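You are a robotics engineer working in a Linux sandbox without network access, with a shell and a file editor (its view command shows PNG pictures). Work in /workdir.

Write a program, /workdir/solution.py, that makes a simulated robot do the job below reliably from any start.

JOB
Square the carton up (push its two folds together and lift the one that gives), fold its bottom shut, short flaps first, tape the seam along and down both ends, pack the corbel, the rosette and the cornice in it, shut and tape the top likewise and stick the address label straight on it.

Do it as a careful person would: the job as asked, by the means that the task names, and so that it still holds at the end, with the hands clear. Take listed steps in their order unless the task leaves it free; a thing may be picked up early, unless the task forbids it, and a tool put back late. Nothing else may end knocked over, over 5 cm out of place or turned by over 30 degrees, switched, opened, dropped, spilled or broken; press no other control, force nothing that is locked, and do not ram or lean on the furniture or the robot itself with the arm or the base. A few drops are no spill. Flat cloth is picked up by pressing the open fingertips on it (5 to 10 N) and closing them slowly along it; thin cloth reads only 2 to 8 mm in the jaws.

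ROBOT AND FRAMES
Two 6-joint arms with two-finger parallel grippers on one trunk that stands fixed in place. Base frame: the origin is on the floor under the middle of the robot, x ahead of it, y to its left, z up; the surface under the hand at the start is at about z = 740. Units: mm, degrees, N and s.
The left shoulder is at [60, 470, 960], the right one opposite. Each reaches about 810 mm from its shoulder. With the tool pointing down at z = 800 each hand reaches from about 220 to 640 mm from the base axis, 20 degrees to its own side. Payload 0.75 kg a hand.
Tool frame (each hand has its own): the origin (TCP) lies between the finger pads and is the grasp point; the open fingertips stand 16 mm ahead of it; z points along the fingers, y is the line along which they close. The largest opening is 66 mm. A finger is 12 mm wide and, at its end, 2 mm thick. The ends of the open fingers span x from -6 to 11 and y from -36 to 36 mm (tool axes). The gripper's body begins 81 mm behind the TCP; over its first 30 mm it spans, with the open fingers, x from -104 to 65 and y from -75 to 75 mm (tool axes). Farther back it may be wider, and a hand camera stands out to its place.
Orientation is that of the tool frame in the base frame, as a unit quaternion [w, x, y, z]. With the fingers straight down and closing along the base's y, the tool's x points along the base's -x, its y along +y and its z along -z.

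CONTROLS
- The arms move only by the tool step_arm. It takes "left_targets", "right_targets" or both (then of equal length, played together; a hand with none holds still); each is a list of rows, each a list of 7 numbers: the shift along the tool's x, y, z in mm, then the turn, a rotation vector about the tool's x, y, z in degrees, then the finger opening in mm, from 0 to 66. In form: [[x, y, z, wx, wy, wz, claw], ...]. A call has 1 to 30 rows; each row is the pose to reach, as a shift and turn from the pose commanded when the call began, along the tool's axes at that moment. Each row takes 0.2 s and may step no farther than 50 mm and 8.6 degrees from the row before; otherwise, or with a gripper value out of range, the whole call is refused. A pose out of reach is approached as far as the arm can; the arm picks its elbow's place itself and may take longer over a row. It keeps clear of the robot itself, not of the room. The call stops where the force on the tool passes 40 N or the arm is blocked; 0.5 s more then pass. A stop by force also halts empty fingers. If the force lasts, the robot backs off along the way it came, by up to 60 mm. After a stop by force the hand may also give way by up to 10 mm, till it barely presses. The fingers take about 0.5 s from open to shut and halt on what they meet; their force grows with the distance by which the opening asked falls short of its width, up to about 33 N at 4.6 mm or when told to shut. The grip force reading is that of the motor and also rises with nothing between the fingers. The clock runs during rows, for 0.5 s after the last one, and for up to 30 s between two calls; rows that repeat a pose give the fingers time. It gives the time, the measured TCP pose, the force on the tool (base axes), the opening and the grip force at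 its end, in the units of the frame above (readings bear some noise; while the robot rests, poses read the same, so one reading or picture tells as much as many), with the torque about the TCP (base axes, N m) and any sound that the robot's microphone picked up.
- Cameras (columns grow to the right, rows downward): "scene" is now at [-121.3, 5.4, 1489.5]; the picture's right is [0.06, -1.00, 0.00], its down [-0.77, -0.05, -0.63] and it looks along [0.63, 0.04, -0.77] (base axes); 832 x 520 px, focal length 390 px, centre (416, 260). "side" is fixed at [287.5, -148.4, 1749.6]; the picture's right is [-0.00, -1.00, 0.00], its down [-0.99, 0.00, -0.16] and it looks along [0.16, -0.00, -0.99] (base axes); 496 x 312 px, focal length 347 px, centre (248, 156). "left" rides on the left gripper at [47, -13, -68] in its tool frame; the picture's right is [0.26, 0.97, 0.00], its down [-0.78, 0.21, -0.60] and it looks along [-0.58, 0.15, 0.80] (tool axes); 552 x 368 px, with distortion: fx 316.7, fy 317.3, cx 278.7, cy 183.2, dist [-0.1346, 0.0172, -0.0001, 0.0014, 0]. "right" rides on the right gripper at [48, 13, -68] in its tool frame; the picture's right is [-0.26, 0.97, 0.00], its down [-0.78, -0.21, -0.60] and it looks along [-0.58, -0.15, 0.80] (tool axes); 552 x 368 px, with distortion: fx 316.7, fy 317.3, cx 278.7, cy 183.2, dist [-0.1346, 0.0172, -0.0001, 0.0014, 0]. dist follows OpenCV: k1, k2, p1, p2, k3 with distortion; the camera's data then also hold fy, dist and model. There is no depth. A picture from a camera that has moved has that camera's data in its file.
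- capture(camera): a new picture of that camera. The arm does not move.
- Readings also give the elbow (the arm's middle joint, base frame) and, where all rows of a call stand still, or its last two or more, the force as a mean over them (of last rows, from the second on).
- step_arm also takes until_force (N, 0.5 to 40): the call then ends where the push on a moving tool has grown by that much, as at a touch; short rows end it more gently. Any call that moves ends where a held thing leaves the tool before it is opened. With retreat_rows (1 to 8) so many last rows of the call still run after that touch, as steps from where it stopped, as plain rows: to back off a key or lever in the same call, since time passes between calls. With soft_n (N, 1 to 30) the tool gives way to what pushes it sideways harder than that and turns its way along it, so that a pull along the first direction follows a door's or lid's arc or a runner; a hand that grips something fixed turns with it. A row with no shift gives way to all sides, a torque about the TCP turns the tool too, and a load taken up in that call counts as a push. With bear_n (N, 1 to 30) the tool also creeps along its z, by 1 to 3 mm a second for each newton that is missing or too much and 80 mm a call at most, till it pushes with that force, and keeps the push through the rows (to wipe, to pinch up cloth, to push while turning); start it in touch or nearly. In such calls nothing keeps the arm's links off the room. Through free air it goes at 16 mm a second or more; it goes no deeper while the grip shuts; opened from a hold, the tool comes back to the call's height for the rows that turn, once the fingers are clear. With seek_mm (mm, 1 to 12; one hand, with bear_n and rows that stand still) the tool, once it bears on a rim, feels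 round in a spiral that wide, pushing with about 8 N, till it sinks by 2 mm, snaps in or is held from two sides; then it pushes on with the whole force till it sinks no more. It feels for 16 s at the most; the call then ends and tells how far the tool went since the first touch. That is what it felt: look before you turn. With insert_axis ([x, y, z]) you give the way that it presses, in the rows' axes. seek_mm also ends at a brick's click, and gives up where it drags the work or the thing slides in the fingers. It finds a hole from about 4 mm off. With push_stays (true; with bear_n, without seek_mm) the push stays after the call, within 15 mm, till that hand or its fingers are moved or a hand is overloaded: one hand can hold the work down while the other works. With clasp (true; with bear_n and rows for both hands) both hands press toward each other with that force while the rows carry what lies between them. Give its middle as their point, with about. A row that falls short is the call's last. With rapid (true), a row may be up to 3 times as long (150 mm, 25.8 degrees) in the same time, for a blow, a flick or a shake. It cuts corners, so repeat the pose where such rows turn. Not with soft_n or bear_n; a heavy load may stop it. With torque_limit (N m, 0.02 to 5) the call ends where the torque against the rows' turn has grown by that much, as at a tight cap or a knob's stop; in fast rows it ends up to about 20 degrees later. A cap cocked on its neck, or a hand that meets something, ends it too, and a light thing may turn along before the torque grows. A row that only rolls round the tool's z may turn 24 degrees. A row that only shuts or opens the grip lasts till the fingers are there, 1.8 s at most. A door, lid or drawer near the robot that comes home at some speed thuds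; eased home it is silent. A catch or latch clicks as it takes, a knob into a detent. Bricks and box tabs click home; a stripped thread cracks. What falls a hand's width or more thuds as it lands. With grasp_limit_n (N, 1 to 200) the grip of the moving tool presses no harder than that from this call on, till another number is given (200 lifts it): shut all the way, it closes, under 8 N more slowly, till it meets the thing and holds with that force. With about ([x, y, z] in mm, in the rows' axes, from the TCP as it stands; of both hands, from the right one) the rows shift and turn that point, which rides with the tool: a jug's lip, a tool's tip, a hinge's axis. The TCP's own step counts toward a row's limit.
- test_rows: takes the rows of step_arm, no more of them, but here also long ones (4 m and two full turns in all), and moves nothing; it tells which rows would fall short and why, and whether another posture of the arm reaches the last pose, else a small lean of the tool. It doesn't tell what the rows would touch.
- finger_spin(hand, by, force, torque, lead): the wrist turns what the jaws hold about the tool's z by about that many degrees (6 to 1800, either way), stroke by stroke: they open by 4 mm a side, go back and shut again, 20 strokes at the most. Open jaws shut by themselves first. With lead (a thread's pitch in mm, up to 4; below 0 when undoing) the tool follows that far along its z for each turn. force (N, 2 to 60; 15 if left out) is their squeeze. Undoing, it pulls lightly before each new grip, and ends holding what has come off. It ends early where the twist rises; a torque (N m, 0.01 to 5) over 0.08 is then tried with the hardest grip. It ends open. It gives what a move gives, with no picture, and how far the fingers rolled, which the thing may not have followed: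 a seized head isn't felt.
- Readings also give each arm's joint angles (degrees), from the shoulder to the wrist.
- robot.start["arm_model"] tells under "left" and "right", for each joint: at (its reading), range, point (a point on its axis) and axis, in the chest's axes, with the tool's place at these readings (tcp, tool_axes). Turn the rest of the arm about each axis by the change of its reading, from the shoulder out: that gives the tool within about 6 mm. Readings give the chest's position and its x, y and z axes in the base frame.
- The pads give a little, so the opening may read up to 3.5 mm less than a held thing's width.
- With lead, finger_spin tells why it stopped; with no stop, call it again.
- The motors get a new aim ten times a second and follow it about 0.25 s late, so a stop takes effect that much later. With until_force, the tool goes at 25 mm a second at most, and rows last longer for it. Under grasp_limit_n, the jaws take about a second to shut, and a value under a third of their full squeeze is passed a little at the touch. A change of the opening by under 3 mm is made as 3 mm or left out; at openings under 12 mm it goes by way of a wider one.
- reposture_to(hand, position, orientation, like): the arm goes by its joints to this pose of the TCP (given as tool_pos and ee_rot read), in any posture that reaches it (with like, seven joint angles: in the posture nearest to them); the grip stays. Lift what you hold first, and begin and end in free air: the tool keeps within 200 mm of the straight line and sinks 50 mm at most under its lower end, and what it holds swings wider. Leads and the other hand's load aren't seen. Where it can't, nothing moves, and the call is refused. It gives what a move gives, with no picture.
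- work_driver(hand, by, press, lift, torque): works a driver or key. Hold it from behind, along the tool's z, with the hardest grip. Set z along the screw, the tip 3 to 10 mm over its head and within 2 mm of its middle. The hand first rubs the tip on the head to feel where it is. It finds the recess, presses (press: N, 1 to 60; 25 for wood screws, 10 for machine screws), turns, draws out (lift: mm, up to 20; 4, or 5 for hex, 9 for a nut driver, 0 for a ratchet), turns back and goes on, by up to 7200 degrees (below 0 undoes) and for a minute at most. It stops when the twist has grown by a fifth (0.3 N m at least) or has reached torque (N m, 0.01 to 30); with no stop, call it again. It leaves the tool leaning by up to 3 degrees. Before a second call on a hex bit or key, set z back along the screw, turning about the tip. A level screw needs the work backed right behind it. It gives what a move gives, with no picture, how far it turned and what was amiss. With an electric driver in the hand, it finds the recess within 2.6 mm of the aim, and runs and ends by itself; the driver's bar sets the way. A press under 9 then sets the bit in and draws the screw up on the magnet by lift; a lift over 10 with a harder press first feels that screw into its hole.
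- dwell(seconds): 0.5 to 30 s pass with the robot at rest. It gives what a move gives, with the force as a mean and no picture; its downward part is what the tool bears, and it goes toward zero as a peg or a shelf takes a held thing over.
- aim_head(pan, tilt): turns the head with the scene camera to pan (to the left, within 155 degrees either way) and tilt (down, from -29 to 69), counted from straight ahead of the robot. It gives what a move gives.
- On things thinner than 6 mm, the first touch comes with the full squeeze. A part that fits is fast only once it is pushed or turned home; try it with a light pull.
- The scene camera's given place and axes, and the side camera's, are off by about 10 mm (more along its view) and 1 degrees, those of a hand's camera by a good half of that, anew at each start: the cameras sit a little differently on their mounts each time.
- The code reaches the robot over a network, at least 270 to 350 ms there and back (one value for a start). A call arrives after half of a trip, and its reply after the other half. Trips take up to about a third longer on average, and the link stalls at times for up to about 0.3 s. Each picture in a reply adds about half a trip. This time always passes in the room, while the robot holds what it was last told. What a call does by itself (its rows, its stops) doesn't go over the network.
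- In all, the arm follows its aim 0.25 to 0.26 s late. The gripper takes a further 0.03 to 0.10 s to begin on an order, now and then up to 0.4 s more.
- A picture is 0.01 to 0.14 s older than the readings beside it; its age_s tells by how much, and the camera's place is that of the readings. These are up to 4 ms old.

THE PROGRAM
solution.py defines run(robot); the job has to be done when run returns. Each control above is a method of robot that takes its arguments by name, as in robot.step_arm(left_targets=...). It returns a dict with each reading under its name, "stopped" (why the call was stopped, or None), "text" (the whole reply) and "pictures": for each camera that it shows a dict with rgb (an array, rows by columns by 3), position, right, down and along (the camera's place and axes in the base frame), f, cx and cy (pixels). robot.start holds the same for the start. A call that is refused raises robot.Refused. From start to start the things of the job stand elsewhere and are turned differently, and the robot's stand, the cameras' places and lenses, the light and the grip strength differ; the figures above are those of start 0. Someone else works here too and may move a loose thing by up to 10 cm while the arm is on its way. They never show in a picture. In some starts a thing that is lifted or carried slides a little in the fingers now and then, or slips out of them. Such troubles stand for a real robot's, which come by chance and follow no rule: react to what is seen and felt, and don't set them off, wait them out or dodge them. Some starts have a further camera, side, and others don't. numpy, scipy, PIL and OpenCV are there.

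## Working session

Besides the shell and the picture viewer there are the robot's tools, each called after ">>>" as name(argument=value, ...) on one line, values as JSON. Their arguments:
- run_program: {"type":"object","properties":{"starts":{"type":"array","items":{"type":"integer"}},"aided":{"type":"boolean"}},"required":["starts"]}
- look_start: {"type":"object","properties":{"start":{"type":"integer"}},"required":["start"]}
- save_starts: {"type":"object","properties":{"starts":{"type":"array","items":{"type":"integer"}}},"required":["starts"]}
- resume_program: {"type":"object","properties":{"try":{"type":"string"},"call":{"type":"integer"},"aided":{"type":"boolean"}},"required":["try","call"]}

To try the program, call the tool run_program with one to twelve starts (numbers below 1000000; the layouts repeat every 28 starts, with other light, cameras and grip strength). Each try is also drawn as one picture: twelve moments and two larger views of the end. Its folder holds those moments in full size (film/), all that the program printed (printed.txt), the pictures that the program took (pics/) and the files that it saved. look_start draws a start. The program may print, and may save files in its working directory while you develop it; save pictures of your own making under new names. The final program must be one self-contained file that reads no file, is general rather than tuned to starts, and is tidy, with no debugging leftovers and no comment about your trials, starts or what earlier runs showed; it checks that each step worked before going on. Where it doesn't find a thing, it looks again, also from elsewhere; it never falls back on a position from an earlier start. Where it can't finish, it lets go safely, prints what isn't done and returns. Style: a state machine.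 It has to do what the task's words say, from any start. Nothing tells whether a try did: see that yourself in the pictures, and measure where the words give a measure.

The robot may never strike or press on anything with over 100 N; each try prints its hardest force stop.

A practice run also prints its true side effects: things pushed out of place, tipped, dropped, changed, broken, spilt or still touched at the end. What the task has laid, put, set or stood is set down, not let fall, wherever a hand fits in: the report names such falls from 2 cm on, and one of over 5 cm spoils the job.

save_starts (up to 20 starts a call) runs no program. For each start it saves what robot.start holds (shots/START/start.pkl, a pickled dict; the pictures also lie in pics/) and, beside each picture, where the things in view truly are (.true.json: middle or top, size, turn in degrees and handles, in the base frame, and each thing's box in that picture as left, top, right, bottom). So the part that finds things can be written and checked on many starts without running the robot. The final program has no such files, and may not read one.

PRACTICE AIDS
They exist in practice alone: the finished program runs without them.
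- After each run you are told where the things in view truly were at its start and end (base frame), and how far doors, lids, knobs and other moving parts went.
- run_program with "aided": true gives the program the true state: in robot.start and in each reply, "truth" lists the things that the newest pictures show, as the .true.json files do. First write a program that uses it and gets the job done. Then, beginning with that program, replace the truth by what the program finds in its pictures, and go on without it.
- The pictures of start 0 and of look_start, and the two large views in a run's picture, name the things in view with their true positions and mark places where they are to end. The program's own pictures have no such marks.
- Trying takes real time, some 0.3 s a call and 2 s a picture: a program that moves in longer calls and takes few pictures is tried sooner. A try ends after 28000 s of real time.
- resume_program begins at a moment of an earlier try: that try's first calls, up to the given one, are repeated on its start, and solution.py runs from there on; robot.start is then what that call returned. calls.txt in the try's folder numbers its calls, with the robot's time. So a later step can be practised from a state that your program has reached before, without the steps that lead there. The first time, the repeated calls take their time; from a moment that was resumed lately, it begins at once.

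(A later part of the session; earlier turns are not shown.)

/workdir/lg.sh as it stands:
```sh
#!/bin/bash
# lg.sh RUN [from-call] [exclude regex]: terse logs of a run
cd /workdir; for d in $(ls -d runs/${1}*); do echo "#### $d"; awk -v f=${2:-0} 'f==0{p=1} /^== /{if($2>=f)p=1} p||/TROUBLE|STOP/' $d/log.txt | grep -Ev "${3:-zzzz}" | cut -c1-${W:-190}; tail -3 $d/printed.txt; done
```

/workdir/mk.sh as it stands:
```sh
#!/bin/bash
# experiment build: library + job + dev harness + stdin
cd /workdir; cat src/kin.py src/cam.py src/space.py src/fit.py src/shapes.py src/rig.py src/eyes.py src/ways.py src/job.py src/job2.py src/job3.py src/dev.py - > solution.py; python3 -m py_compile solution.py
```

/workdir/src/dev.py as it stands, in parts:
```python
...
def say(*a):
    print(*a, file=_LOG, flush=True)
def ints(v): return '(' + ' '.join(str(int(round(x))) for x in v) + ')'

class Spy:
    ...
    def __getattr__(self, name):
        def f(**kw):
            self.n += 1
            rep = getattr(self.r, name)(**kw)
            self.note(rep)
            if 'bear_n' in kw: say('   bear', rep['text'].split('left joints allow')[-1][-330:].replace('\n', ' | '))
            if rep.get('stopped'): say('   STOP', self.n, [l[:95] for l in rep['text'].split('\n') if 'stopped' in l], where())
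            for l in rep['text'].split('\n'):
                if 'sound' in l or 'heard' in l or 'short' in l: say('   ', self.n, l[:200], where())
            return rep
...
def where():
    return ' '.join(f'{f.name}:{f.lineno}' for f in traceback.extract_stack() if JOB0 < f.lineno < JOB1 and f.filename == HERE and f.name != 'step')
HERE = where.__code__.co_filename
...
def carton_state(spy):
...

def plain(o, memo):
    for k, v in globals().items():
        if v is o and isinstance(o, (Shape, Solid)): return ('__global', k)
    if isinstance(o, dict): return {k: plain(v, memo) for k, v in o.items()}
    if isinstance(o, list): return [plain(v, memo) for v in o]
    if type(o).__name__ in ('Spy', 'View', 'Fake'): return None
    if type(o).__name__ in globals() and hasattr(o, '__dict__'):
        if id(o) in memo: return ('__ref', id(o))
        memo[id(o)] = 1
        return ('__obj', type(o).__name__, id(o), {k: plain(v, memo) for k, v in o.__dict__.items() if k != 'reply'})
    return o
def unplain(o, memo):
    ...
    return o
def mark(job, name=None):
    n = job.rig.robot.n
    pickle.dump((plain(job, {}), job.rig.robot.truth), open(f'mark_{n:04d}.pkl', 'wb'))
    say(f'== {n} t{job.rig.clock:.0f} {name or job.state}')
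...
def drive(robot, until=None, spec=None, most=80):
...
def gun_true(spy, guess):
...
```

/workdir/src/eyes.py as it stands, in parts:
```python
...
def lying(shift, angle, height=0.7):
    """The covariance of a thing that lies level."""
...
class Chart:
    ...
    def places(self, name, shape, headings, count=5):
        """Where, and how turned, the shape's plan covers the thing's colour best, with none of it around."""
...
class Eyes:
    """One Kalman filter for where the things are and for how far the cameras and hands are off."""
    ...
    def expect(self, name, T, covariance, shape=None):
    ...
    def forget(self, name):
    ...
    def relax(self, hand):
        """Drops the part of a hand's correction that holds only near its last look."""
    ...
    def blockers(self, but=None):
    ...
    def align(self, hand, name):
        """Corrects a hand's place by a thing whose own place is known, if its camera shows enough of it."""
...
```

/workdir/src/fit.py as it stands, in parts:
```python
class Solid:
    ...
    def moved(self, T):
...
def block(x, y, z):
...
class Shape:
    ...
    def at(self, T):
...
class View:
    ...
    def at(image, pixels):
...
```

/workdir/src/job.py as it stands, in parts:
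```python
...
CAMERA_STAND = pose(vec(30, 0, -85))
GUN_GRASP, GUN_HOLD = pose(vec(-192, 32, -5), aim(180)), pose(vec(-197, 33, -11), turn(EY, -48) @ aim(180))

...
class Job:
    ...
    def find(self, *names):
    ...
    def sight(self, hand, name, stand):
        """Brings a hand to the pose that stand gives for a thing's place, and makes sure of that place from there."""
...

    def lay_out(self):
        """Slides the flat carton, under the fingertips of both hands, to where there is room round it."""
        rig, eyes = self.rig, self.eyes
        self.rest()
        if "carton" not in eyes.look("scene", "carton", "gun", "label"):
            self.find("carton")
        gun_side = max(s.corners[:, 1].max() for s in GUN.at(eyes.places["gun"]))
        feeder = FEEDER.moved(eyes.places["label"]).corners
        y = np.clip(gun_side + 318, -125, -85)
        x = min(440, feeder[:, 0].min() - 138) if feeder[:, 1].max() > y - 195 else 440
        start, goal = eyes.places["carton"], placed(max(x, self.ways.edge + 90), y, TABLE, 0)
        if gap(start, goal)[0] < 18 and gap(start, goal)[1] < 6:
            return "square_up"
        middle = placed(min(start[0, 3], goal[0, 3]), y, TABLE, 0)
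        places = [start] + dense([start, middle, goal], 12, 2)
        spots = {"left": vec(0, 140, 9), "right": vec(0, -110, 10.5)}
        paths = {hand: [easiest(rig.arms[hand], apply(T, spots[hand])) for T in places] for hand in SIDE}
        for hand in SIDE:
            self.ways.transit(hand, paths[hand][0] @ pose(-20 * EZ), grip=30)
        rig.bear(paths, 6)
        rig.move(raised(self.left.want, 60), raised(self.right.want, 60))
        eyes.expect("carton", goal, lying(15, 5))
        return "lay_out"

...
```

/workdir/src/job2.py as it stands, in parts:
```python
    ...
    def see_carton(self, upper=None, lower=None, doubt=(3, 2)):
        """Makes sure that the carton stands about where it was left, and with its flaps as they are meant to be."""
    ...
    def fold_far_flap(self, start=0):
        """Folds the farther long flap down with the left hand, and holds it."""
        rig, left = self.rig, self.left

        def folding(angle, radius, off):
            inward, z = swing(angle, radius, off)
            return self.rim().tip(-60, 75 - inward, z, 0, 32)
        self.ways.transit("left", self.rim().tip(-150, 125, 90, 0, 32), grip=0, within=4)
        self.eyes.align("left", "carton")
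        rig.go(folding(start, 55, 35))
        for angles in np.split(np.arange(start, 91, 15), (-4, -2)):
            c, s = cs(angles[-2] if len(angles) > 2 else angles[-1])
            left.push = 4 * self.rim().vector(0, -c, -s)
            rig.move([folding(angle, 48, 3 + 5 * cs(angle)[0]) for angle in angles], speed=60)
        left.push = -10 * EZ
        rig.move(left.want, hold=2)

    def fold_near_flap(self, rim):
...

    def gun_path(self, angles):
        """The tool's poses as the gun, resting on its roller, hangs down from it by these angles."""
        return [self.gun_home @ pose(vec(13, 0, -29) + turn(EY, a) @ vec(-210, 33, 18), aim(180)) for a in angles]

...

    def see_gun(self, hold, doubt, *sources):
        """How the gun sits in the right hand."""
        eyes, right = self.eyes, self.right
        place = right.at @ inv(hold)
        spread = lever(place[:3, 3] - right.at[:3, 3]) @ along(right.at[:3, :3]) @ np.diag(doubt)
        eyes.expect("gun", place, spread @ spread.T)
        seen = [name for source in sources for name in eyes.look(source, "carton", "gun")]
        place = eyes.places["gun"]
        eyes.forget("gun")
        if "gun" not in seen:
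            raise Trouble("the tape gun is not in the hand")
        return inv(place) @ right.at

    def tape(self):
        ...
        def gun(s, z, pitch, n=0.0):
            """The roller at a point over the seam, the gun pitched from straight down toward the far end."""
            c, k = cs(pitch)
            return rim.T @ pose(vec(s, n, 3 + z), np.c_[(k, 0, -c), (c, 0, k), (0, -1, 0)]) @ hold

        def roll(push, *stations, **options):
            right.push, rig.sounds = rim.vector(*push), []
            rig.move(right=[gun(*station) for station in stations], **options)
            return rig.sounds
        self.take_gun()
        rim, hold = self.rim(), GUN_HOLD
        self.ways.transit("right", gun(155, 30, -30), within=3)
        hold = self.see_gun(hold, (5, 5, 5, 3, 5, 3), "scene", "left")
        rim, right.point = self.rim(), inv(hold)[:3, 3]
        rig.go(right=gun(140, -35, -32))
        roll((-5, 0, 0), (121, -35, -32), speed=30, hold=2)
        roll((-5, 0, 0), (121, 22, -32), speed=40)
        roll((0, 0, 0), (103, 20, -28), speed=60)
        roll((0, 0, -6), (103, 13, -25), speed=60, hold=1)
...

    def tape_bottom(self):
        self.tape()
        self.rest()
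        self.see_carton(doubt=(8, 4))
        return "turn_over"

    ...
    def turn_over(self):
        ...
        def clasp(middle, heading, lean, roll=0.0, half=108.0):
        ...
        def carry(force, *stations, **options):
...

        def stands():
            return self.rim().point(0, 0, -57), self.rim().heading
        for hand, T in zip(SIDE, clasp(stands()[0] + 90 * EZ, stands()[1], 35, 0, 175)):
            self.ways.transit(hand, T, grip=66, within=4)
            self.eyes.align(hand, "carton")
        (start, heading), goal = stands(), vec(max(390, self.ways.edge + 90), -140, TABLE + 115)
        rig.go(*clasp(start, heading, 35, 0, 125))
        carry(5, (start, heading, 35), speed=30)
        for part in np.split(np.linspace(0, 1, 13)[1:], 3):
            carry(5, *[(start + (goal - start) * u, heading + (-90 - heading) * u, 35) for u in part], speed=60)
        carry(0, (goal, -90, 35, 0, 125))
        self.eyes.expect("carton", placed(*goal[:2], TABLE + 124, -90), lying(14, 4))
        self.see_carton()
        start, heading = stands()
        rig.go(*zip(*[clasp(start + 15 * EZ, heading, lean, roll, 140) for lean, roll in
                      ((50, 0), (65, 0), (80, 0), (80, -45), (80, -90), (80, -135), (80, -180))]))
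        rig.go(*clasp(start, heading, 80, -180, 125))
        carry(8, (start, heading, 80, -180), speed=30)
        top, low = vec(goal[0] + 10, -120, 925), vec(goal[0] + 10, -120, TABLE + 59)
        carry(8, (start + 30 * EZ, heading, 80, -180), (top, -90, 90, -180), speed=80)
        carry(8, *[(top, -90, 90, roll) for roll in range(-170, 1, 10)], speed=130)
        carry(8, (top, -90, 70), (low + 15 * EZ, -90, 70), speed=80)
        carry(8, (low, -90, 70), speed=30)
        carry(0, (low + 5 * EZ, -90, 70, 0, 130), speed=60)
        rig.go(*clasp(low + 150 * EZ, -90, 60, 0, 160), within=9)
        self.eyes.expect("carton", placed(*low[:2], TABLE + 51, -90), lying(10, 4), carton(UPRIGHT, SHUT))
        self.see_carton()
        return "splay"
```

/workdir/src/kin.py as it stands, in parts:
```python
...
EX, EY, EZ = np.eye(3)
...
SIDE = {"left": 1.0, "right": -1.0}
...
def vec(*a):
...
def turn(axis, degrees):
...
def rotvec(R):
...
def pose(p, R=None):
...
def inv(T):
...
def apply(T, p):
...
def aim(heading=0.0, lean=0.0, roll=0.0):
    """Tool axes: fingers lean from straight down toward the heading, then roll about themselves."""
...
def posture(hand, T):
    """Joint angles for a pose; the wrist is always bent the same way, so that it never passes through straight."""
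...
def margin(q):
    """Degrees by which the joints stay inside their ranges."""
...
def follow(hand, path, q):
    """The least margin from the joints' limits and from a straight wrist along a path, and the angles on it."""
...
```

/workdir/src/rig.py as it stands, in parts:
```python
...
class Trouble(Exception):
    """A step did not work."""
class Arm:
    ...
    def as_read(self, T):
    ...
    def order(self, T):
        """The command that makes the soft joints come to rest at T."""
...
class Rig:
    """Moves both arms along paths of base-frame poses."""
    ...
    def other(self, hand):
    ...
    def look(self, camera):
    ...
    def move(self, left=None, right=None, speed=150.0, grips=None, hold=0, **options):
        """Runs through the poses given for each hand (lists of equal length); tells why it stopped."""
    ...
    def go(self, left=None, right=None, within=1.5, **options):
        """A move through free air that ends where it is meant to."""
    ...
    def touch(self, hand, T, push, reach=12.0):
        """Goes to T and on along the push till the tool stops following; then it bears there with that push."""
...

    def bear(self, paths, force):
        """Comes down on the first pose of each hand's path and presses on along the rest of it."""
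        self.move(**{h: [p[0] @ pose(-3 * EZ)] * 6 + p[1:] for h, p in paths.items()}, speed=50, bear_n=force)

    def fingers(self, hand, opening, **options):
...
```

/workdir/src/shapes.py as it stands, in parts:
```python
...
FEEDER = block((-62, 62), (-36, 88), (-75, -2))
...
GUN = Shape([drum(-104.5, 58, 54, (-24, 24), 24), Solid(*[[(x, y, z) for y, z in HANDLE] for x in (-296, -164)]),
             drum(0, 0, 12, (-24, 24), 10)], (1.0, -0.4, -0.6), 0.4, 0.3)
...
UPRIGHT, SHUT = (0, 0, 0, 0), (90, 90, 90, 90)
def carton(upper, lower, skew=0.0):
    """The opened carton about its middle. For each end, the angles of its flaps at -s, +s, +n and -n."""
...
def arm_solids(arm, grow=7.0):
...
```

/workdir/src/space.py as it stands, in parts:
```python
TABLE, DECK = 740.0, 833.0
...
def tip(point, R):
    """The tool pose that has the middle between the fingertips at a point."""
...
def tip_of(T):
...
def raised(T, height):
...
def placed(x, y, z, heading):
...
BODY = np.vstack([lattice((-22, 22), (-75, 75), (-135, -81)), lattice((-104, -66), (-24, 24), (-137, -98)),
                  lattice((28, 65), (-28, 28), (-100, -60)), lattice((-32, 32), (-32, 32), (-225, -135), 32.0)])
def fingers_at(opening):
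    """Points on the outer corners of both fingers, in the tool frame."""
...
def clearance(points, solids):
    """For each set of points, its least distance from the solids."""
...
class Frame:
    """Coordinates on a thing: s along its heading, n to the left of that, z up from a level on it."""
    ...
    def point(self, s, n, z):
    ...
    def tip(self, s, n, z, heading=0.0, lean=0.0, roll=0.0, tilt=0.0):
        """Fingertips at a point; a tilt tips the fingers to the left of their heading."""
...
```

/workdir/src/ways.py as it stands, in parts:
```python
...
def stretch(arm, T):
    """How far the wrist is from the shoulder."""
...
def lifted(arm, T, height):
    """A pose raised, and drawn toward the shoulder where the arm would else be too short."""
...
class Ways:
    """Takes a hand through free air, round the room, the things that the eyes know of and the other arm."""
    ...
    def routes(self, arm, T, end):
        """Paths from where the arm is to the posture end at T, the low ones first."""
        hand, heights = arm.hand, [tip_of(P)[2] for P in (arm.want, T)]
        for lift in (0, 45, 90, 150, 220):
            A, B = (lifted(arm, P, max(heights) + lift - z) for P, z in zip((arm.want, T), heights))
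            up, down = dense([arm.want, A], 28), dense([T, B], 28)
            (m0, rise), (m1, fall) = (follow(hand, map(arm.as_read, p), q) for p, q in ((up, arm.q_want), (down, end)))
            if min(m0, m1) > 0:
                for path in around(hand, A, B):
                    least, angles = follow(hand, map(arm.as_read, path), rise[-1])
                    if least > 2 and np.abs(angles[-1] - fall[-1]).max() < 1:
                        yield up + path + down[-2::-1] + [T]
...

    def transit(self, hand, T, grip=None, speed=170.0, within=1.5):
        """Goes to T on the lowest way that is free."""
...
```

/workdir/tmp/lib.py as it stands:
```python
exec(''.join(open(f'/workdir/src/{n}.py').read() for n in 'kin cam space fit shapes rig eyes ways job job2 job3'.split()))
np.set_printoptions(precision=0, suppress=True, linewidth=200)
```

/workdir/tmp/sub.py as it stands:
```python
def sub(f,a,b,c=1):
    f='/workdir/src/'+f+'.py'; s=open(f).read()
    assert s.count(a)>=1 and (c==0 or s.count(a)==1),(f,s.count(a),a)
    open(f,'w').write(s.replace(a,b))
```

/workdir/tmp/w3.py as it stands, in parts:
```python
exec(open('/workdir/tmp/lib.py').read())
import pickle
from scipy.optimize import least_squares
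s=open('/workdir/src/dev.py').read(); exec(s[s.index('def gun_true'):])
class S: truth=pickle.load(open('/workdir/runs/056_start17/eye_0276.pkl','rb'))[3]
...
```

```bash
cd /workdir && python3 - <<'E'
exec(open('tmp/sub.py').read())
s=open('src/job2.py').read()
a=s.index('    def gun_path(self'); b=s.index('    def see_gun(self')
s=s[:a]+'''    def gun_arc(self, home):
        """The tool's poses as it tips the lying gun up about its roller: first pivoting in the fingers, then with them."""
        def poses(askew):
            place = home @ placed(*GUN_GRASP[:3, 3], askew) @ pose(-GUN_GRASP[:3, 3])
            for angle in (0, 7, 15, 23, 31, GUN_DROOP, 48, 59, 70):
                held = min(angle, GUN_DROOP)
                x, y, z = [(vec(13, 0, -29) + turn(EY, a) @ vec(-205, 32, 22))[k] for k, a in enumerate((held, held, angle))]
                yield place @ pose(vec(x, y, z + 0.15 * (angle - held)), turn(EY, angle - held) @ aim(180))
        for askew in sorted(range(-18, 19, 2), key=abs):
            path = list(poses(askew))
            read = [self.right.as_read(T) for T in [raised(path[0], 110)] + path]
            if follow("right", read, posture("right", read[0]))[0] > 2.5:
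                return path
        raise Trouble("the tape gun is out of reach")

    def take_gun(self):
        """Picks the gun up by its handle, so that it hangs from the fingers at the angle for taping."""
        rig, right, eyes = self.rig, self.right, self.eyes
        if not any(self.sight("right", "gun", lambda place: raised(self.gun_arc(Frame(place).T)[0], 110)) for _ in range(3)):
            raise Trouble("the tape gun does not stay put")
        self.gun_home = Frame(eyes.places["gun"]).T
        path = self.gun_arc(self.gun_home)
        rig.go(right=raised(path[0], 35), speed=100, grips={"right": 56})
        rig.go(right=path[0], speed=80, within=3)
        if not 17 < rig.fingers("right", 0, grasp_limit_n=16) < 30:
            raise Trouble("the grip missed the tape gun")
        eyes.forget("gun")
        right.load = 1.5
        rig.move(right=path[1:6], speed=80, hold=1)
        rig.fingers("right", 0, grasp_limit_n=200)
        right.load, right.cargo = 3.0, apply(inv(GUN_HOLD), np.vstack([s.corners for s in GUN.solids]))
        rig.move(right=path[6:] + [raised(path[-1], 40)], speed=100)

'''+s[b:]
a=s.index('        self.take_gun()\n        rim, hold'); b=s.index('    def tape_bottom(self')
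s=s[:a]+'''
        def lay(push, start, part, end):
            """Rolls along one face; where the first part pays no tape out, again and harder."""
            for more in (1.0, 1.4, 1.8):
                roll(more * vec(*push), start, speed=40, hold=2)
                if "rip" in roll(more * vec(*push), part, speed=40):
                    return roll(more * vec(*push), end, speed=45)
            raise Trouble("the tape does not stick")
        self.take_gun()
        rim, hold = self.rim(), GUN_HOLD
        self.ways.transit("right", gun(150, 22, -28), within=3)
        hold = self.see_gun(hold, (4, 2, 4, 2, 6, 2), "scene", "left")
        rim, right.point = self.rim(), inv(hold)[:3, 3]
        rig.go(right=gun(140, -35, -32))
        lay((-5, 0, 0), (121, -35, -32), (121, 0, -32), (121, 22, -32))
        roll((0, 0, 0), (103, 20, -28), speed=60)
        lay((0, 0, -6), (103, 13, -25), (65, 13, -21), (15, 13, -15))
        left.push = np.zeros(3)
        rig.move(rim.tip(-60, 0, 25, 0, 32), speed=60)
        rig.go([rim.tip(-60, 50, 25, 0, 32), rim.tip(-55, 52, 18, -50, 55)], grips={"left": 0})
        rig.press("left", rim.tip(-55, 52, 4, -50, 55), 13)
        roll((0, 0, -6), (-90, 13, 35, 5), speed=50)
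        roll((0, 0, -3), (-125, 13, 48, 5), speed=40)
        roll((0, 0, 0), (-130, -5, 56), speed=60)
        lay((10, 0, 0), (-121, -5, 56), (-121, -35, 56), (-121, -62, 56))
        roll((0, 0, 0), (-135, -60, 45), (-170, 10, 20), (-140, 90, 0), speed=60)
        left.push, right.point = np.zeros(3), np.zeros(3)
        rig.move(raised(left.want, 60), speed=100)
        self.put_gun_back()

    def put_gun_back(self):
        rig, right = self.rig, self.right
        self.eyes.relax("right")
        path = self.gun_arc(self.gun_home)[::-1]
        self.ways.transit("right", raised(path[0], 40), within=4)
        rig.move(right=path[:4], speed=100)
        right.load, right.cargo = 1.5, np.zeros((0, 3))
        rig.move(right=path[4:], speed=60, hold=1, grasp_limit_n=16)
        right.load = 0.0
        rig.fingers("right", 56, grasp_limit_n=200)
        rig.go(right=raised(right.want, 110), grips={"right": 66}, within=9)
        self.eyes.expect("gun", self.gun_home, lying(8, 6))
        if not self.eyes.look("right", "gun"):
            self.find("gun")

'''+s[b:]
open('src/job2.py','w').write(s)
sub('job','GUN_GRASP, GUN_HOLD = pose(vec(-192, 32, -5), aim(180)), pose(vec(-197, 33, -11), turn(EY, -48) @ aim(180))','''GUN_DROOP = 38
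GUN_GRASP, GUN_HOLD = pose(vec(-192, 32, -7)), pose(vec(-196, 32, -8), turn(EY, -GUN_DROOP) @ aim(180))''')
sub('rig','''    def bear(self, paths, force):''','''    def press(self, hand, T, force):
        """Feels for the surface under the fingertips at about T, and bears down on it."""
        arm = self.arms[hand]
        self.touch(hand, T, -6 * EZ)
        for push in (force, force - 3, force - 6):
            arm.push = -push * EZ
            if not self.move(**{hand: arm.want}, hold=1):
                return

    def bear(self, paths, force):''')
sub('job2','''        left.push = -10 * EZ
        rig.move(self.rim().tip(-60, 0, 3, 0, 32), speed=30, hold=1)
''','''        rig.press("left", self.rim().tip(-60, 0, 5, 0, 32), 10)
''')
sub('job2','''            rig.move(right=[gun(*station) for station in stations], **options)
''','''            rig.move(right=[gun(*station) for station in stations], **options)
            DEV_gun(self, rim, hold, stations[-1])
''')
E
cat >> src/dev.py <<'E'
def DEV_gun(job, rim, hold, st):
    rig = job.rig; rig.look('scene'); R = job.right; G = gun_true(rig.robot, R.at @ inv(hold)); k = inv(rim.T) @ G; g = inv(G) @ R.at
    say(f'   {rig.robot.n} want{ints(st)} true{ints(k[:3,3]-3*EZ)} read{ints((inv(rim.T) @ R.at @ inv(hold))[:3,3]-3*EZ)} psi{math.degrees(math.atan2(k[0,0],-k[2,0])):.0f} hold{ints(g[:3,3])}{ints(rotvec(g[:3,:3]@aim(180).T))} op{R.opening}', rig.sounds, carton_state(rig.robot)[:22])
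E
sed -i "s/if 'sound' in l or 'heard' in l or 'short' in l:/if 'sound' in l or 'heard' in l and 'rip' not in l or 'short' in l:/" src/dev.py
./mk.sh <<'E'
def run(robot): drive(robot)
E
```

```text
(no output)
```

>>> resume_program(try="runs/056_start17", call=257, aided=true)

```text
start 17: the program ran to its end; ended at 562 s after 13 calls; force stops 0; side effects: sample carton back bottom is still touched; sample carton front bottom is still touched; carton taper is still touched; cast corbel is still touched; cast rosette is still touched; cast cornice is still touched; picture: runs/057_start17/film.png
truly, at the start (base frame, mm): carton middle [397.0, -106.0, 742.0], turned -80.0 degrees; corbel middle [592.0, 59.0, 765.0], turned -117.0 degrees; carton inside top [355.0, -113.0, 818.0], turned -80.0 degrees; rosette middle [294.0, 133.0, 751.0], turned -31.0 degrees; cornice middle [418.0, 132.0, 757.0], turned 150.0 degrees; address label middle [627.0, -389.0, 815.0], turned -93.0 degrees; carton back bottom flap middle [339.0, -269.0, 751.0], turned to 0.0 degrees (shut 90.0, open 0.0); carton back wall middle [424.0, -253.0, 751.0], turned to 178.0 degrees (shut 90.0, open 0.0); carton front bottom flap middle [312.0, -121.0, 742.0], turned to 0.0 degrees (shut 90.0, open 0.0); carton left bottom flap middle [310.0, -91.0, 748.0], turned to 0.0 degrees (shut 90.0, open 0.0); carton left wall middle [391.0, -76.0, 748.0], turned to 2.0 degrees (shut 90.0, open 0.0); carton back top flap middle [509.0, -238.0, 751.0], turned to 0.0 degrees (shut 90.0, open 0.0); carton front top flap middle [482.0, -90.0, 742.0], turned to 0.0 degrees (shut 90.0, open 0.0); carton left top flap middle [472.0, -61.0, 748.0], turned to 0.0 degrees (shut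 90.0, open 0.0); brass wing nut middle [320.0, 228.0, 750.0], turned -90.0 degrees; red tape gun middle [404.0, -468.0, 769.0], turned 8.0 degrees
truly, at the end (base frame, mm): carton middle [427.0, -83.0, 864.0], turned 141.0 degrees; corbel middle [-7.0, -129.0, 858.0], turned 91.0 degrees; carton inside top [378.0, -143.0, 906.0], turned 141.0 degrees; rosette middle [50.0, -6.0, 844.0], turned -179.0 degrees; cornice middle [-5.0, 125.0, 850.0], turned 91.0 degrees; address label middle [627.0, -389.0, 815.0], turned -93.0 degrees; carton right bottom flap middle [322.0, -98.0, 907.0], turned to 90.5 degrees (shut 90.0, open 0.0); carton right wall middle [293.0, -73.0, 863.0], turned to 87.4 degrees (shut 90.0, open 0.0); red tape gun middle [430.0, -454.0, 939.0], turned 23.0 degrees; carton back bottom flap middle [349.0, -168.0, 911.0], turned to 90.3 degrees (shut 90.0, open 0.0); carton front bottom flap middle [403.0, -113.0, 911.0], turned to 90.3 degrees (shut 90.0, open 0.0); carton back wall middle [325.0, -198.0, 863.0], turned to 92.6 degrees (shut 90.0, open 0.0); carton left bottom flap middle [430.0, -183.0, 908.0], turned to 90.3 degrees (shut 90.0, open 0.0); carton right top flap middle [293.0, -73.0, 781.0], turned to -0.0 degrees (shut 90.0, open 0.0); carton back top flap middle [328.0, -194.0, 777.0], turned to 7.6 degrees (shut 90.0, open 0.0); carton front top flap middle [429.0, -80.0, 777.0], turned to -6.1 degrees (shut 90.0, open 0.0)
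truly, parts that move: carton back bottom flap turns from 90 (shut) to 0 (open) degrees: 0 at the start, -1.9 to 90.4 on the way, 90.3 at the end; carton back wall turns from 90 (shut) to 0 (open) degrees: 178 at the start, 91.5 to 178 on the way, 92.6 at the end; carton front bottom flap turns from 90 (shut) to 0 (open) degrees: 0 at the start, -3.4 to 90.4 on the way, 90.3 at the end; carton left bottom flap turns from 90 (shut) to 0 (open) degrees: 0 at the start, 0 to 160.4 on the way, 90.3 at the end; carton left wall turns from 90 (shut) to 0 (open) degrees: 2 at the start, 2 to 88.5 on the way, 87.4 at the end; carton back top flap turns from 90 (shut) to 0 (open) degrees: 0 at the start, -0.6 to 7.6 on the way, 7.6 at the end; carton front top flap turns from 90 (shut) to 0 (open) degrees: 0 at the start, -6.1 to 1.4 on the way, -6.1 at the end; carton left top flap turns from 90 (shut) to 0 (open) degrees: 0 at the start, 0 to 0 on the way, 0 at the end
```

```bash
cd /workdir && W=200 ./lg.sh 057
```

```text
#### runs/057_start17
resumed /workdir/runs/056_start17/mark_0257.pkl
  261 r gun ok q0.87 n83 at(547 -494 769) h7 tw(11 -6 0 0 -1 0) err(-3 3 0) -1
TROUBLE Trouble('there is no free way for the right hand') tape_bottom:1711 tape:1675 transit:1138
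bias scene [  4.4  -3.4 -15.8   0.   -0.3  -0.7] left [ 0.3 -0.7  3.3  0.4 -2.4 -3.8] right [-1.7  0.2 -0.8 -1.3 -0.9  4.9] cpu 1
```

```bash
cd /workdir && cat > tmp/dry.py <<'E'
"""Kinematic dry run: exec this, then job=load(mark) or job=synth(...); run(job, state, until)."""
import pickle, traceback, sys, os
exec(open('/workdir/tmp/lib.py').read())
_s=open('/workdir/src/dev.py').read(); exec(_s[_s.index('def plain('):_s.index('def mark(')])
def ints(v): return '(' + ' '.join(str(int(round(x))) for x in v) + ')'
def DEV_gun(*a): pass
def DEV(*a,**k): pass
VERB=[1]; WORST={}
def here(): return ' '.join(f'{f.name}:{f.lineno}' for f in traceback.extract_stack() if f.filename=='<string>' and hasattr(Job,f.name) and f.name!='step')
def send(self, rows, options):
    info=[]
    for h,r in rows.items():
        a=self.arms[h]; st=0; q4=999; mg=999
        for T in r:
            a.order(T); st=max(st,stretch(a,T)); q4=min(q4,a.q_want[4]); mg=min(mg,margin(a.q_want))
        a.reading=a.as_read(a.want); a.at=a.want; a.q=a.q_want.copy(); a.told=a.reading; a.opening=max(a.grip,24 if a.grip==0 and a.hand=='right' else a.grip)
        info.append((h,r,st,q4,mg))
    for h,r,st,q4,mg in info:
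        a=self.arms[h]; pts=np.vstack([BODY,fingers_at(a.grip),a.cargo])
        o=clearance(np.array([apply(T,pts) for T in (r if len(rows)==1 else r[-1:])]),arm_solids(self.other(h),0.0)).min()
        c=clearance(np.array([apply(T,BODY) for T in r]),JOB[0].eyes.blockers()+[block((JOB[0].ways.edge,1100),(-800,800),(500,TABLE))]).min()
        bad=st>592 or q4<18 or mg<4 or o<12 or c<5
        if VERB[0]>1 or bad and VERB[0]: print('  ','!' if bad else ' ',h[0],len(r),'tip',ints(tip_of(a.want)),f'st{st:.0f} q4 {q4:.0f} m{mg:.0f} other{o:.0f} body{c:.0f}',here())
    self.clock+=0.2*len(r)+0.9; self.sounds+=['rip']; self.reply={'stopped':None,'text':''}
Rig.send=send
def fingers(self,hand,opening,**k):
    a=self.arms[hand]; a.grip=opening; a.opening=opening or WIDE[0]; return a.opening
WIDE=[24]
Rig.fingers=fingers; Rig.wait=lambda *a:None
def touch(self,hand,T,push,reach=12): self.arms[hand].push=np.asarray(push,float); self.move(**{hand:T}); return True
Rig.touch=touch
Eyes.glance=lambda self,s:None; Eyes.spot=lambda *a,**k:True
JOB=[None]
def load(f):
    job=unplain(pickle.load(open(f,'rb'))[0],{}); JOB[0]=job; job.rig.sounds=[]; job.rig.reply={}
    for k,v in (('gun_home',None),): job.__dict__.setdefault(k,v)
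    return job
def run(job,until=None,most=30):
    for _ in range(most):
        if job.state in (None,until) or not hasattr(job,job.state): break
        t=job.rig.clock; s=job.state
        try: job.state=getattr(job,job.state)()
        except Trouble as e: print('TROUBLE',e,[f'{f.name}:{f.lineno}' for f in traceback.extract_tb(e.__traceback__)[1:]]); return False
        if VERB[0]: print('==',s,f'{job.rig.clock-t:.0f}s')
    return True
E
cat > tmp/w4.py <<'E'
exec(open('/workdir/tmp/dry.py').read())
job=load('/workdir/runs/056_start17/mark_0257.pkl')
_room=Ways.room
def room(self,hand,poses,opening,solids,fingers=True):
    r=_room(self,hand,poses,opening,solids,fingers)
    if len(poses)>5:
        k=r.argmin(); pts=np.vstack([BODY,fingers_at(opening),self.rig.arms[hand].cargo]); w=[clearance(apply(poses[k],pts)[None],[s])[0] for s in solids]
        print('room',len(r),r[[0,k,-1]],k,'solid',int(np.argmin(w)),solids[int(np.argmin(w))].corners.mean(0))
    return r
Ways.room=room
run(job)
E
python3 tmp/w4.py 2>&1 | tail -30
```

```text
room 38 [135.  63.  63.] 37 solid 19 [ 433. -449.  769.]
   ! r 11 tip (396 -473 972) st493 q4 63 m4 other161 body91 tape_bottom:1711 tape:1673 take_gun:1636
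TROUBLE there is no free way for the right hand ['tape_bottom:1711', 'tape:1675', 'transit:1138']
```

```bash
cd /workdir && python3 - <<'E'
exec(open('tmp/sub.py').read())
sub('ways','''        for lift in (0, 45, 90, 150, 220):
            A, B = (lifted(arm, P, max(heights) + lift - z) for P, z in zip((arm.want, T), heights))
''','''        level = max(heights) - np.array(heights)
        for lifts in (level, level + 45, np.zeros(2), level + 90, level + 150, level + 220, level * 0 + 60):
            A, B = (lifted(arm, P, lift) for P, lift in zip((arm.want, T), lifts))
''')
E
sed -i 's/^Ways.room=room//' tmp/w4.py; python3 tmp/w4.py 2>&1 | tail -30
```

```text
   ! r 11 tip (396 -473 972) st493 q4 63 m4 other161 body91 tape_bottom:1712 tape:1674 take_gun:1637
   ! r 22 tip (514 -407 1090) st538 q4 76 m4 other161 body142 tape_bottom:1712 tape:1676
   ! r 11 tip (405 -471 868) st485 q4 58 m4 other270 body91 tape_bottom:1712 tape:1694 put_gun_back:1701
== tape_bottom 113s
   ! r 20 tip (390 -281 870) st321 q4 82 m38 other275 body-7 turn_over:1746
   ! r 1 tip (390 -266 855) st323 q4 81 m36 other246 body-16 turn_over:1748
   ! r 3 tip (390 -249 855) st323 q4 80 m36 other212 body-15 turn_over:1749
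   ! r 5 tip (400 -228 925) st328 q4 80 m39 other216 body-1 turn_over:1751
== turn_over 57s
```

```bash
cd /workdir && python3 - <<'E'
exec(open('tmp/sub.py').read())
sub('job','''        gun_side = max(s.corners[:, 1].max() for s in GUN.at(eyes.places["gun"]))
        feeder = FEEDER.moved(eyes.places["label"]).corners
        y = np.clip(gun_side + 318, -125, -85)
''','''        feeder, y = FEEDER.moved(eyes.places["label"]).corners, self.lane()
''')
sub('job','''    def lay_out(self):''','''    def lane(self):
        """How far to the left the carton has to be for the right hand to fit between it and the tape gun."""
        return np.clip(max(s.corners[:, 1].max() for s in GUN.at(self.eyes.places["gun"])) + 318, -125, -85)

    def lay_out(self):''')
s=open('src/job2.py').read()
a=s.index('        def stands():')
s=s[:a]+'''        def stands():
            return self.rim().point(0, 0, -51), self.rim().heading
        for hand, T in zip(SIDE, clasp(stands()[0] + 90 * EZ, stands()[1], 35, 0, 175)):
            self.ways.transit(hand, T, grip=66, within=4)
            self.eyes.align(hand, "carton")
        (start, heading), goal = stands(), vec(max(395, self.ways.edge + 85), self.lane(), TABLE + 121)
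        rig.go(*clasp(start, heading, 35, 0, 125))
        carry(5, (start, heading, 35), speed=30)
        for part in np.split(np.linspace(0, 1, 13)[1:], 3):
            carry(5, *[(start + (goal - start) * u, heading + (-90 - heading) * u, 35) for u in part], speed=60)
        carry(0, (goal, -90, 35, 0, 125))
        self.eyes.expect("carton", placed(*goal[:2], TABLE + 124, -90), lying(14, 4))
        self.see_carton()
        start, heading = stands()
        rig.go(*zip(*[clasp(start + 30 * EZ, heading, lean, roll, 140) for lean, roll in
                      ((50, 0), (70, 0), (70, -45), (70, -90), (70, -135), (70, -180))]))
        rig.go(*clasp(start, heading, 70, -180, 123))
        carry(8, (start, heading, 70, -180), speed=30)
        top, low = vec(*goal[:2], 925), vec(*goal[:2], TABLE + 53)
        carry(8, (start + 30 * EZ, heading, 70, -180), (top, -90, 90, -180), speed=80)
        carry(8, *[(top, -90, 90, roll) for roll in range(-170, 1, 10)], speed=130)
        carry(8, (top, -90, 70), (low + 15 * EZ, -90, 70), speed=80)
        carry(8, (low, -90, 70), speed=30)
        carry(0, (low + 5 * EZ, -90, 70, 0, 126), speed=60)
        rig.go(*clasp(low + 150 * EZ, -90, 60, 0, 160), within=9)
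        self.eyes.expect("carton", placed(*low[:2], TABLE + 51, -90), lying(10, 4), carton(UPRIGHT, SHUT))
        self.see_carton()
        return "splay"
'''
open('src/job2.py','w').write(s)
E
python3 tmp/w4.py 2>&1 | tail -30; ./mk.sh <<'E'
def run(robot): drive(robot)
E
```

```text
   ! r 11 tip (396 -473 972) st493 q4 63 m4 other161 body91 tape_bottom:1714 tape:1676 take_gun:1639
   ! r 22 tip (514 -407 1090) st538 q4 76 m4 other161 body142 tape_bottom:1714 tape:1678
   ! r 11 tip (405 -471 868) st485 q4 58 m4 other270 body91 tape_bottom:1714 tape:1696 put_gun_back:1703
== tape_bottom 113s
   ! r 8 tip (395 -197 861) st414 q4 43 m48 other150 body2 turn_over:1743
== turn_over 57s
```

>>> resume_program(try="runs/056_start17", call=257, aided=true)

```text
start 17: the program ran to its end; ended at 640 s after 62 calls; force stops 0; side effects: sample carton front bottom is still touched; carton taper is still touched; cast corbel is still touched; cast rosette is still touched; cast cornice is still touched; picture: runs/058_start17/film.png
truly, at the start (base frame, mm): carton middle [397.0, -106.0, 742.0], turned -80.0 degrees; corbel middle [592.0, 59.0, 765.0], turned -117.0 degrees; carton inside top [355.0, -113.0, 818.0], turned -80.0 degrees; rosette middle [294.0, 133.0, 751.0], turned -31.0 degrees; cornice middle [418.0, 132.0, 757.0], turned 150.0 degrees; address label middle [627.0, -389.0, 815.0], turned -93.0 degrees; carton back bottom flap middle [339.0, -269.0, 751.0], turned to 0.0 degrees (shut 90.0, open 0.0); carton back wall middle [424.0, -253.0, 751.0], turned to 178.0 degrees (shut 90.0, open 0.0); carton front bottom flap middle [312.0, -121.0, 742.0], turned to 0.0 degrees (shut 90.0, open 0.0); carton left bottom flap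 middle [310.0, -91.0, 748.0], turned to 0.0 degrees (shut 90.0, open 0.0); carton left wall middle [391.0, -76.0, 748.0], turned to 2.0 degrees (shut 90.0, open 0.0); carton back top flap middle [509.0, -238.0, 751.0], turned to 0.0 degrees (shut 90.0, open 0.0); carton front top flap middle [482.0, -90.0, 742.0], turned to 0.0 degrees (shut 90.0, open 0.0); carton left top flap middle [472.0, -61.0, 748.0], turned to 0.0 degrees (shut 90.0, open 0.0); brass wing nut middle [320.0, 228.0, 750.0], turned -90.0 degrees; red tape gun middle [404.0, -468.0, 769.0], turned 8.0 degrees
truly, at the end (base frame, mm): carton middle [350.0, -1.0, 864.0], turned 149.0 degrees; corbel middle [-7.0, -129.0, 858.0], turned 91.0 degrees; carton inside top [310.0, -67.0, 906.0], turned 149.0 degrees; rosette middle [50.0, -6.0, 844.0], turned -179.0 degrees; cornice middle [-5.0, 125.0, 850.0], turned 91.0 degrees; address label middle [627.0, -389.0, 815.0], turned -93.0 degrees; carton front bottom flap middle [330.0, -34.0, 912.0], turned to 90.4 degrees (shut 90.0, open 0.0); carton left bottom flap middle [367.0, -100.0, 908.0], turned to 90.4 degrees (shut 90.0, open 0.0); red tape gun middle [272.0, -37.0, 1031.0], turned -48.0 degrees; carton back bottom flap middle [286.0, -97.0, 912.0], turned to 90.2 degrees (shut 90.0, open 0.0); carton left wall middle [399.0, -121.0, 864.0], turned to 88.1 degrees (shut 90.0, open 0.0); carton right bottom flap middle [248.0, -31.0, 908.0], turned to 90.6 degrees (shut 90.0, open 0.0); carton back wall middle [266.0, -130.0, 864.0], turned to 91.9 degrees (shut 90.0, open 0.0); carton right wall middle [216.0, -10.0, 864.0], turned to 88.1 degrees (shut 90.0, open 0.0); carton back top flap middle [266.0, -129.0, 778.0], turned to 0.7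 degrees (shut 90.0, open 0.0); brass wing nut middle [390.0, 228.0, 750.0], turned -90.0 degrees
truly, parts that move: carton back bottom flap turns from 90 (shut) to 0 (open) degrees: 0 at the start, 0 to 90.3 on the way, 90.2 at the end; carton back wall turns from 90 (shut) to 0 (open) degrees: 178 at the start, 91.7 to 178 on the way, 91.9 at the end; carton front bottom flap turns from 90 (shut) to 0 (open) degrees: 0 at the start, 0 to 90.4 on the way, 90.4 at the end; carton left bottom flap turns from 90 (shut) to 0 (open) degrees: 0 at the start, 0 to 90.4 on the way, 90.4 at the end; carton left wall turns from 90 (shut) to 0 (open) degrees: 2 at the start, 2 to 88.3 on the way, 88.1 at the end; carton back top flap turns from 90 (shut) to 0 (open) degrees: 0 at the start, 0 to 7.6 on the way, 0.7 at the end; carton front top flap turns from 90 (shut) to 0 (open) degrees: 0 at the start, 0 to 0 on the way, 0 at the end; carton left top flap turns from 90 (shut) to 0 (open) degrees: 0 at the start, 0 to 0 on the way, 0 at the end
```

```bash
cd /workdir && W=200 ./lg.sh 058
```

```text
#### runs/058_start17
resumed /workdir/runs/056_start17/mark_0257.pkl
  261 r gun ok q0.88 n82 at(545 -495 769) h7 tw(13 -6 -2 0 -1 0) err(-5 3 0) -1
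  274 s carton ok q0.68 n90 at(373 -135 864) h-40 tw(-1 -1 1 0 0 0) err(-3 5 1) -1 c(427 -83 864) y141.0 t90 L=87 b[90 90 90 90] t[0? -0 -6? 8] 
  274 s gun ok q0.68 n48 at(491 -227 933) h134 tw(1 4 -4 3 -3 2) err(-10 5 6) -4
  275 l carton ok q0.56 n81 at(376 -136 864) h-40 tw(8 -4 -3 0 0 1) err(0 4 0) -1 c(427 -83 864) y141.0 t90 L=87 b[90 90 90 90] t[0? -0 -6? 8] 
  275 l gun ok q0.64 n47 at(501 -229 924) h130 tw(9 -2 -10 -1 -4 0) err(1 3 -3) -2
   281 want(121 -35 -32) true(124 3 -37) read(119 -2 -35) psi-30 hold(-198 33 -13)(3 -44 -7) op22.1 ['rip'] c(427 -83 864) y141.0 
   283 want(121 0 -32) true(120 6 4) read(114 -2 4) psi-30 hold(-197 36 -12)(1 -44 -7) op22.1 ['rip'] c(427 -83 864) y141.0 
   285 want(121 22 -32) true(100 8 27) read(91 2 32) psi-32 hold(-198 33 -13)(3 -44 -8) op22.1 [] c(427 -83 864) y141.0 
   287 want(103 20 -28) true(114 2 16) read(104 -1 21) psi-25 hold(-199 33 -13)(4 -43 -9) op22.1 [] c(427 -83 864) y141.0 
   289 want(103 13 -25) true(124 -6 -13) read(116 -13 -10) psi-20 hold(-199 32 -12)(0 -44 -7) op22.1 [] c(427 -83 864) y141.0 
   291 want(65 13 -21) true(124 -8 -17) read(110 -17 -14) psi-11 hold(-198 33 -13)(-1 -45 -8) op22.4 ['rip'] c(427 -83 864) y141.0 
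   293 want(15 13 -15) true(126 -27 -15) read(89 -17 -12) psi6 hold(-200 33 -13)(4 -40 -17) op25.3 [] c(427 -83 864) y141.0 
  touch 300 left True at-T (2 -1 16) tip (369 -62 932) bias (-5 2 6 0 -2 -4) F (-3 2 16)
   303 want(-90 13 35 5) true(-81 -2 11) read(-97 1 3) psi37 hold(-201 29 -15)(1 -42 -9) op21.8 [] c(350 -1 864) y149.0 t
    304 heard: snap tape_bottom:1714 tape:1690 roll:1665
   305 want(-125 13 48 5) true(-127 1 13) read(-131 6 8) psi46 hold(-200 28 -15)(3 -42 -6) op21.8 ['snap'] c(350 -1 864) y149.0 t
   307 want(-130 -5 56) true(-124 2 11) read(-129 9 6) psi56 hold(-202 29 -15)(3 -41 -6) op21.8 [] c(350 -1 864) y149.0 t
   309 want(-121 -5 56) true(-74 0 16) read(-76 9 11) psi60 hold(-201 29 -15)(3 -41 -6) op21.8 [] c(350 -1 864) y149.0 t
   311 want(-121 -35 56) true(-66 1 11) read(-70 10 4) psi64 hold(-202 29 -16)(2 -41 -7) op21.8 [] c(350 -1 864) y149.0 t
   313 want(-121 -5 56) true(-55 -4 26) read(-56 5 21) psi62 hold(-202 28 -15)(3 -40 -5) op21.8 [] c(350 -1 864) y149.0 t
   315 want(-121 -35 56) true(-53 -2 11) read(-53 7 7) psi64 hold(-201 29 -15)(3 -40 -5) op21.8 [] c(350 -1 864) y149.0 t
   317 want(-121 -5 56) true(-41 -5 33) read(-41 4 30) psi64 hold(-202 28 -15)(2 -40 -5) op21.8 [] c(350 -1 864) y149.0 t
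   319 want(-121 -35 56) true(-38 -5 12) read(-39 5 7) psi65 hold(-201 28 -15)(3 -40 -6) op21.8 [] c(350 -1 864) y149.0 t
TROUBLE Trouble('the tape does not stick') tape_bottom:1714 tape:1692 lay:1675
bias scene [  3.9  -4.6 -15.4  -0.   -0.2  -0.6] left [-0.1 -0.4  3.5  0.4 -2.4 -3.9] right [-0.1  0.3 -0.8 -1.3 -1.1  4.9] cpu 3
```

```bash
cd /workdir && python3 - <<'E'
exec(open('tmp/sub.py').read())
sub('job2','''        lay((-5, 0, 0), (121, -35, -32), (121, 0, -32), (121, 22, -32))
        roll((0, 0, 0), (103, 20, -28), speed=60)
        lay((0, 0, -6), (103, 13, -25), (65, 13, -21), (15, 13, -15))
''','''        lay((-5, 0, 0), (121, -40, -32), (121, -10, -32))
        wall = roller()[0]
        for height in range(10, 43, 8):
            roll((-5, 0, 0), (121, height, -32), speed=40, hold=1)
            if roller()[0] < wall - 15:
                break
        else:
            raise Trouble("the roller does not come over the edge")
        roll((0, 0, 0), (86, height, -28), speed=180)
        lay((0, 0, -6), (82, 13, -24), (45, 13, -19))
        roll((0, 0, -6), (15, 13, -15), speed=50)
''')
sub('job2','''        def lay(push, start, part, end):
            """Rolls along one face; where the first part pays no tape out, again and harder."""
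            for more in (1.0, 1.4, 1.8):
                roll(more * vec(*push), start, speed=40, hold=2)
                if "rip" in roll(more * vec(*push), part, speed=40):
                    return roll(more * vec(*push), end, speed=45)
''','''        def roller():
            return apply(inv(rim.T) @ right.at, right.point)

        def lay(push, start, end):
            """Rolls along a face; where that pays no tape out, again and harder."""
            for more in (1.0, 1.35, 1.7):
                roll(more * vec(*push), start, speed=40, hold=2)
                if "rip" in roll(more * vec(*push), end, speed=40):
                    return
''')
sub('job2','''        lay((10, 0, 0), (-121, -5, 56), (-121, -35, 56), (-121, -62, 56))
''','''        lay((10, 0, 0), (-121, -5, 56), (-121, -35, 56))
        rig.move(right=gun(-121, -62, 56), speed=40)
''')
sub('job2','roll((0, 0, 0), (-135, -60, 45), (-170','roll((0, 0, 0), (-135, -60, 45), (-170')
E
./mk.sh <<'E'
def run(robot): drive(robot)
E
```

```text
(no output)
```

>>> resume_program(try="runs/056_start17", call=257, aided=true)

```text
start 17: the program ran to its end; ended at 767 s after 112 calls; force stops 0; side effects: cast corbel is still touched; cast rosette is still touched; cast cornice is still touched; picture: runs/059_start17/film.png
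truly, at the start (base frame, mm): carton middle [397.0, -106.0, 742.0], turned -80.0 degrees; corbel middle [592.0, 59.0, 765.0], turned -117.0 degrees; carton inside top [355.0, -113.0, 818.0], turned -80.0 degrees; rosette middle [294.0, 133.0, 751.0], turned -31.0 degrees; cornice middle [418.0, 132.0, 757.0], turned 150.0 degrees; address label middle [627.0, -389.0, 815.0], turned -93.0 degrees; carton back bottom flap middle [339.0, -269.0, 751.0], turned to 0.0 degrees (shut 90.0, open 0.0); carton back wall middle [424.0, -253.0, 751.0], turned to 178.0 degrees (shut 90.0, open 0.0); carton front bottom flap middle [312.0, -121.0, 742.0], turned to 0.0 degrees (shut 90.0, open 0.0); carton left bottom flap middle [310.0, -91.0, 748.0], turned to 0.0 degrees (shut 90.0, open 0.0); carton left wall middle [391.0, -76.0, 748.0], turned to 2.0 degrees (shut 90.0, open 0.0); carton back top flap middle [509.0, -238.0, 751.0], turned to 0.0 degrees (shut 90.0, open 0.0); carton front top flap middle [482.0, -90.0, 742.0], turned to 0.0 degrees (shut 90.0, open 0.0); carton left top flap middle [472.0, -61.0, 748.0], turned to 0.0 degrees (shut 90.0, open 0.0); brass wing nut middle [320.0, 228.0, 750.0], turned -90.0 degrees; red tape gun middle [404.0, -468.0, 769.0], turned 8.0 degrees
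truly, at the end (base frame, mm): carton middle [315.0, -85.0, 790.0], turned 89.0 degrees; corbel middle [-7.0, -129.0, 858.0], turned 91.0 degrees; rosette middle [50.0, -6.0, 844.0], turned -179.0 degrees; cornice middle [-5.0, 125.0, 850.0], turned 91.0 degrees; address label middle [627.0, -389.0, 815.0], turned -93.0 degrees; carton right top flap middle [393.0, 24.0, 872.0], turned to -0.0 degrees (shut 90.0, open 0.0); carton left top flap middle [390.0, -190.0, 872.0], turned to 0.0 degrees (shut 90.0, open 0.0); carton right wall middle [393.0, 24.0, 790.0], turned to 87.5 degrees (shut 90.0, open 0.0); carton left wall middle [390.0, -190.0, 790.0], turned to 87.5 degrees (shut 90.0, open 0.0); carton back top flap middle [469.0, -81.0, 876.0], turned to -1.4 degrees (shut 90.0, open 0.0); carton front top flap middle [316.0, -85.0, 876.0], turned to 1.4 degrees (shut 90.0, open 0.0); carton right bottom flap middle [394.0, -14.0, 746.0], turned to 89.9 degrees (shut 90.0, open 0.0); carton left bottom flap middle [389.0, -152.0, 746.0], turned to 89.9 degrees (shut 90.0, open 0.0); brass wing nut middle [390.0, 228.0, 750.0], turned -90.0 degrees; push knob middle [475.0, 230.0, 763.0], turned -90.0 degrees; carton back wall middle [468.0, -81.0, 790.0], turned to 92.5 degrees (shut 90.0, open 0.0)
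truly, parts that move: carton back bottom flap turns from 90 (shut) to 0 (open) degrees: 0 at the start, 0 to 90.3 on the way, 90 at the end; carton back wall turns from 90 (shut) to 0 (open) degrees: 178 at the start, 92.5 to 178 on the way, 92.5 at the end; carton front bottom flap turns from 90 (shut) to 0 (open) degrees: 0 at the start, 0 to 90.3 on the way, 90.2 at the end; carton left bottom flap turns from 90 (shut) to 0 (open) degrees: 0 at the start, 0 to 90.3 on the way, 89.9 at the end; carton left wall turns from 90 (shut) to 0 (open) degrees: 2 at the start, 2 to 87.5 on the way, 87.5 at the end; carton back top flap turns from 90 (shut) to 0 (open) degrees: 0 at the start, -1.5 to 7.6 on the way, -1.4 at the end; carton front top flap turns from 90 (shut) to 0 (open) degrees: 0 at the start, 0 to 1.5 on the way, 1.4 at the end; carton left top flap turns from 90 (shut) to 0 (open) degrees: 0 at the start, 0 to 0 on the way, 0 at the end
```

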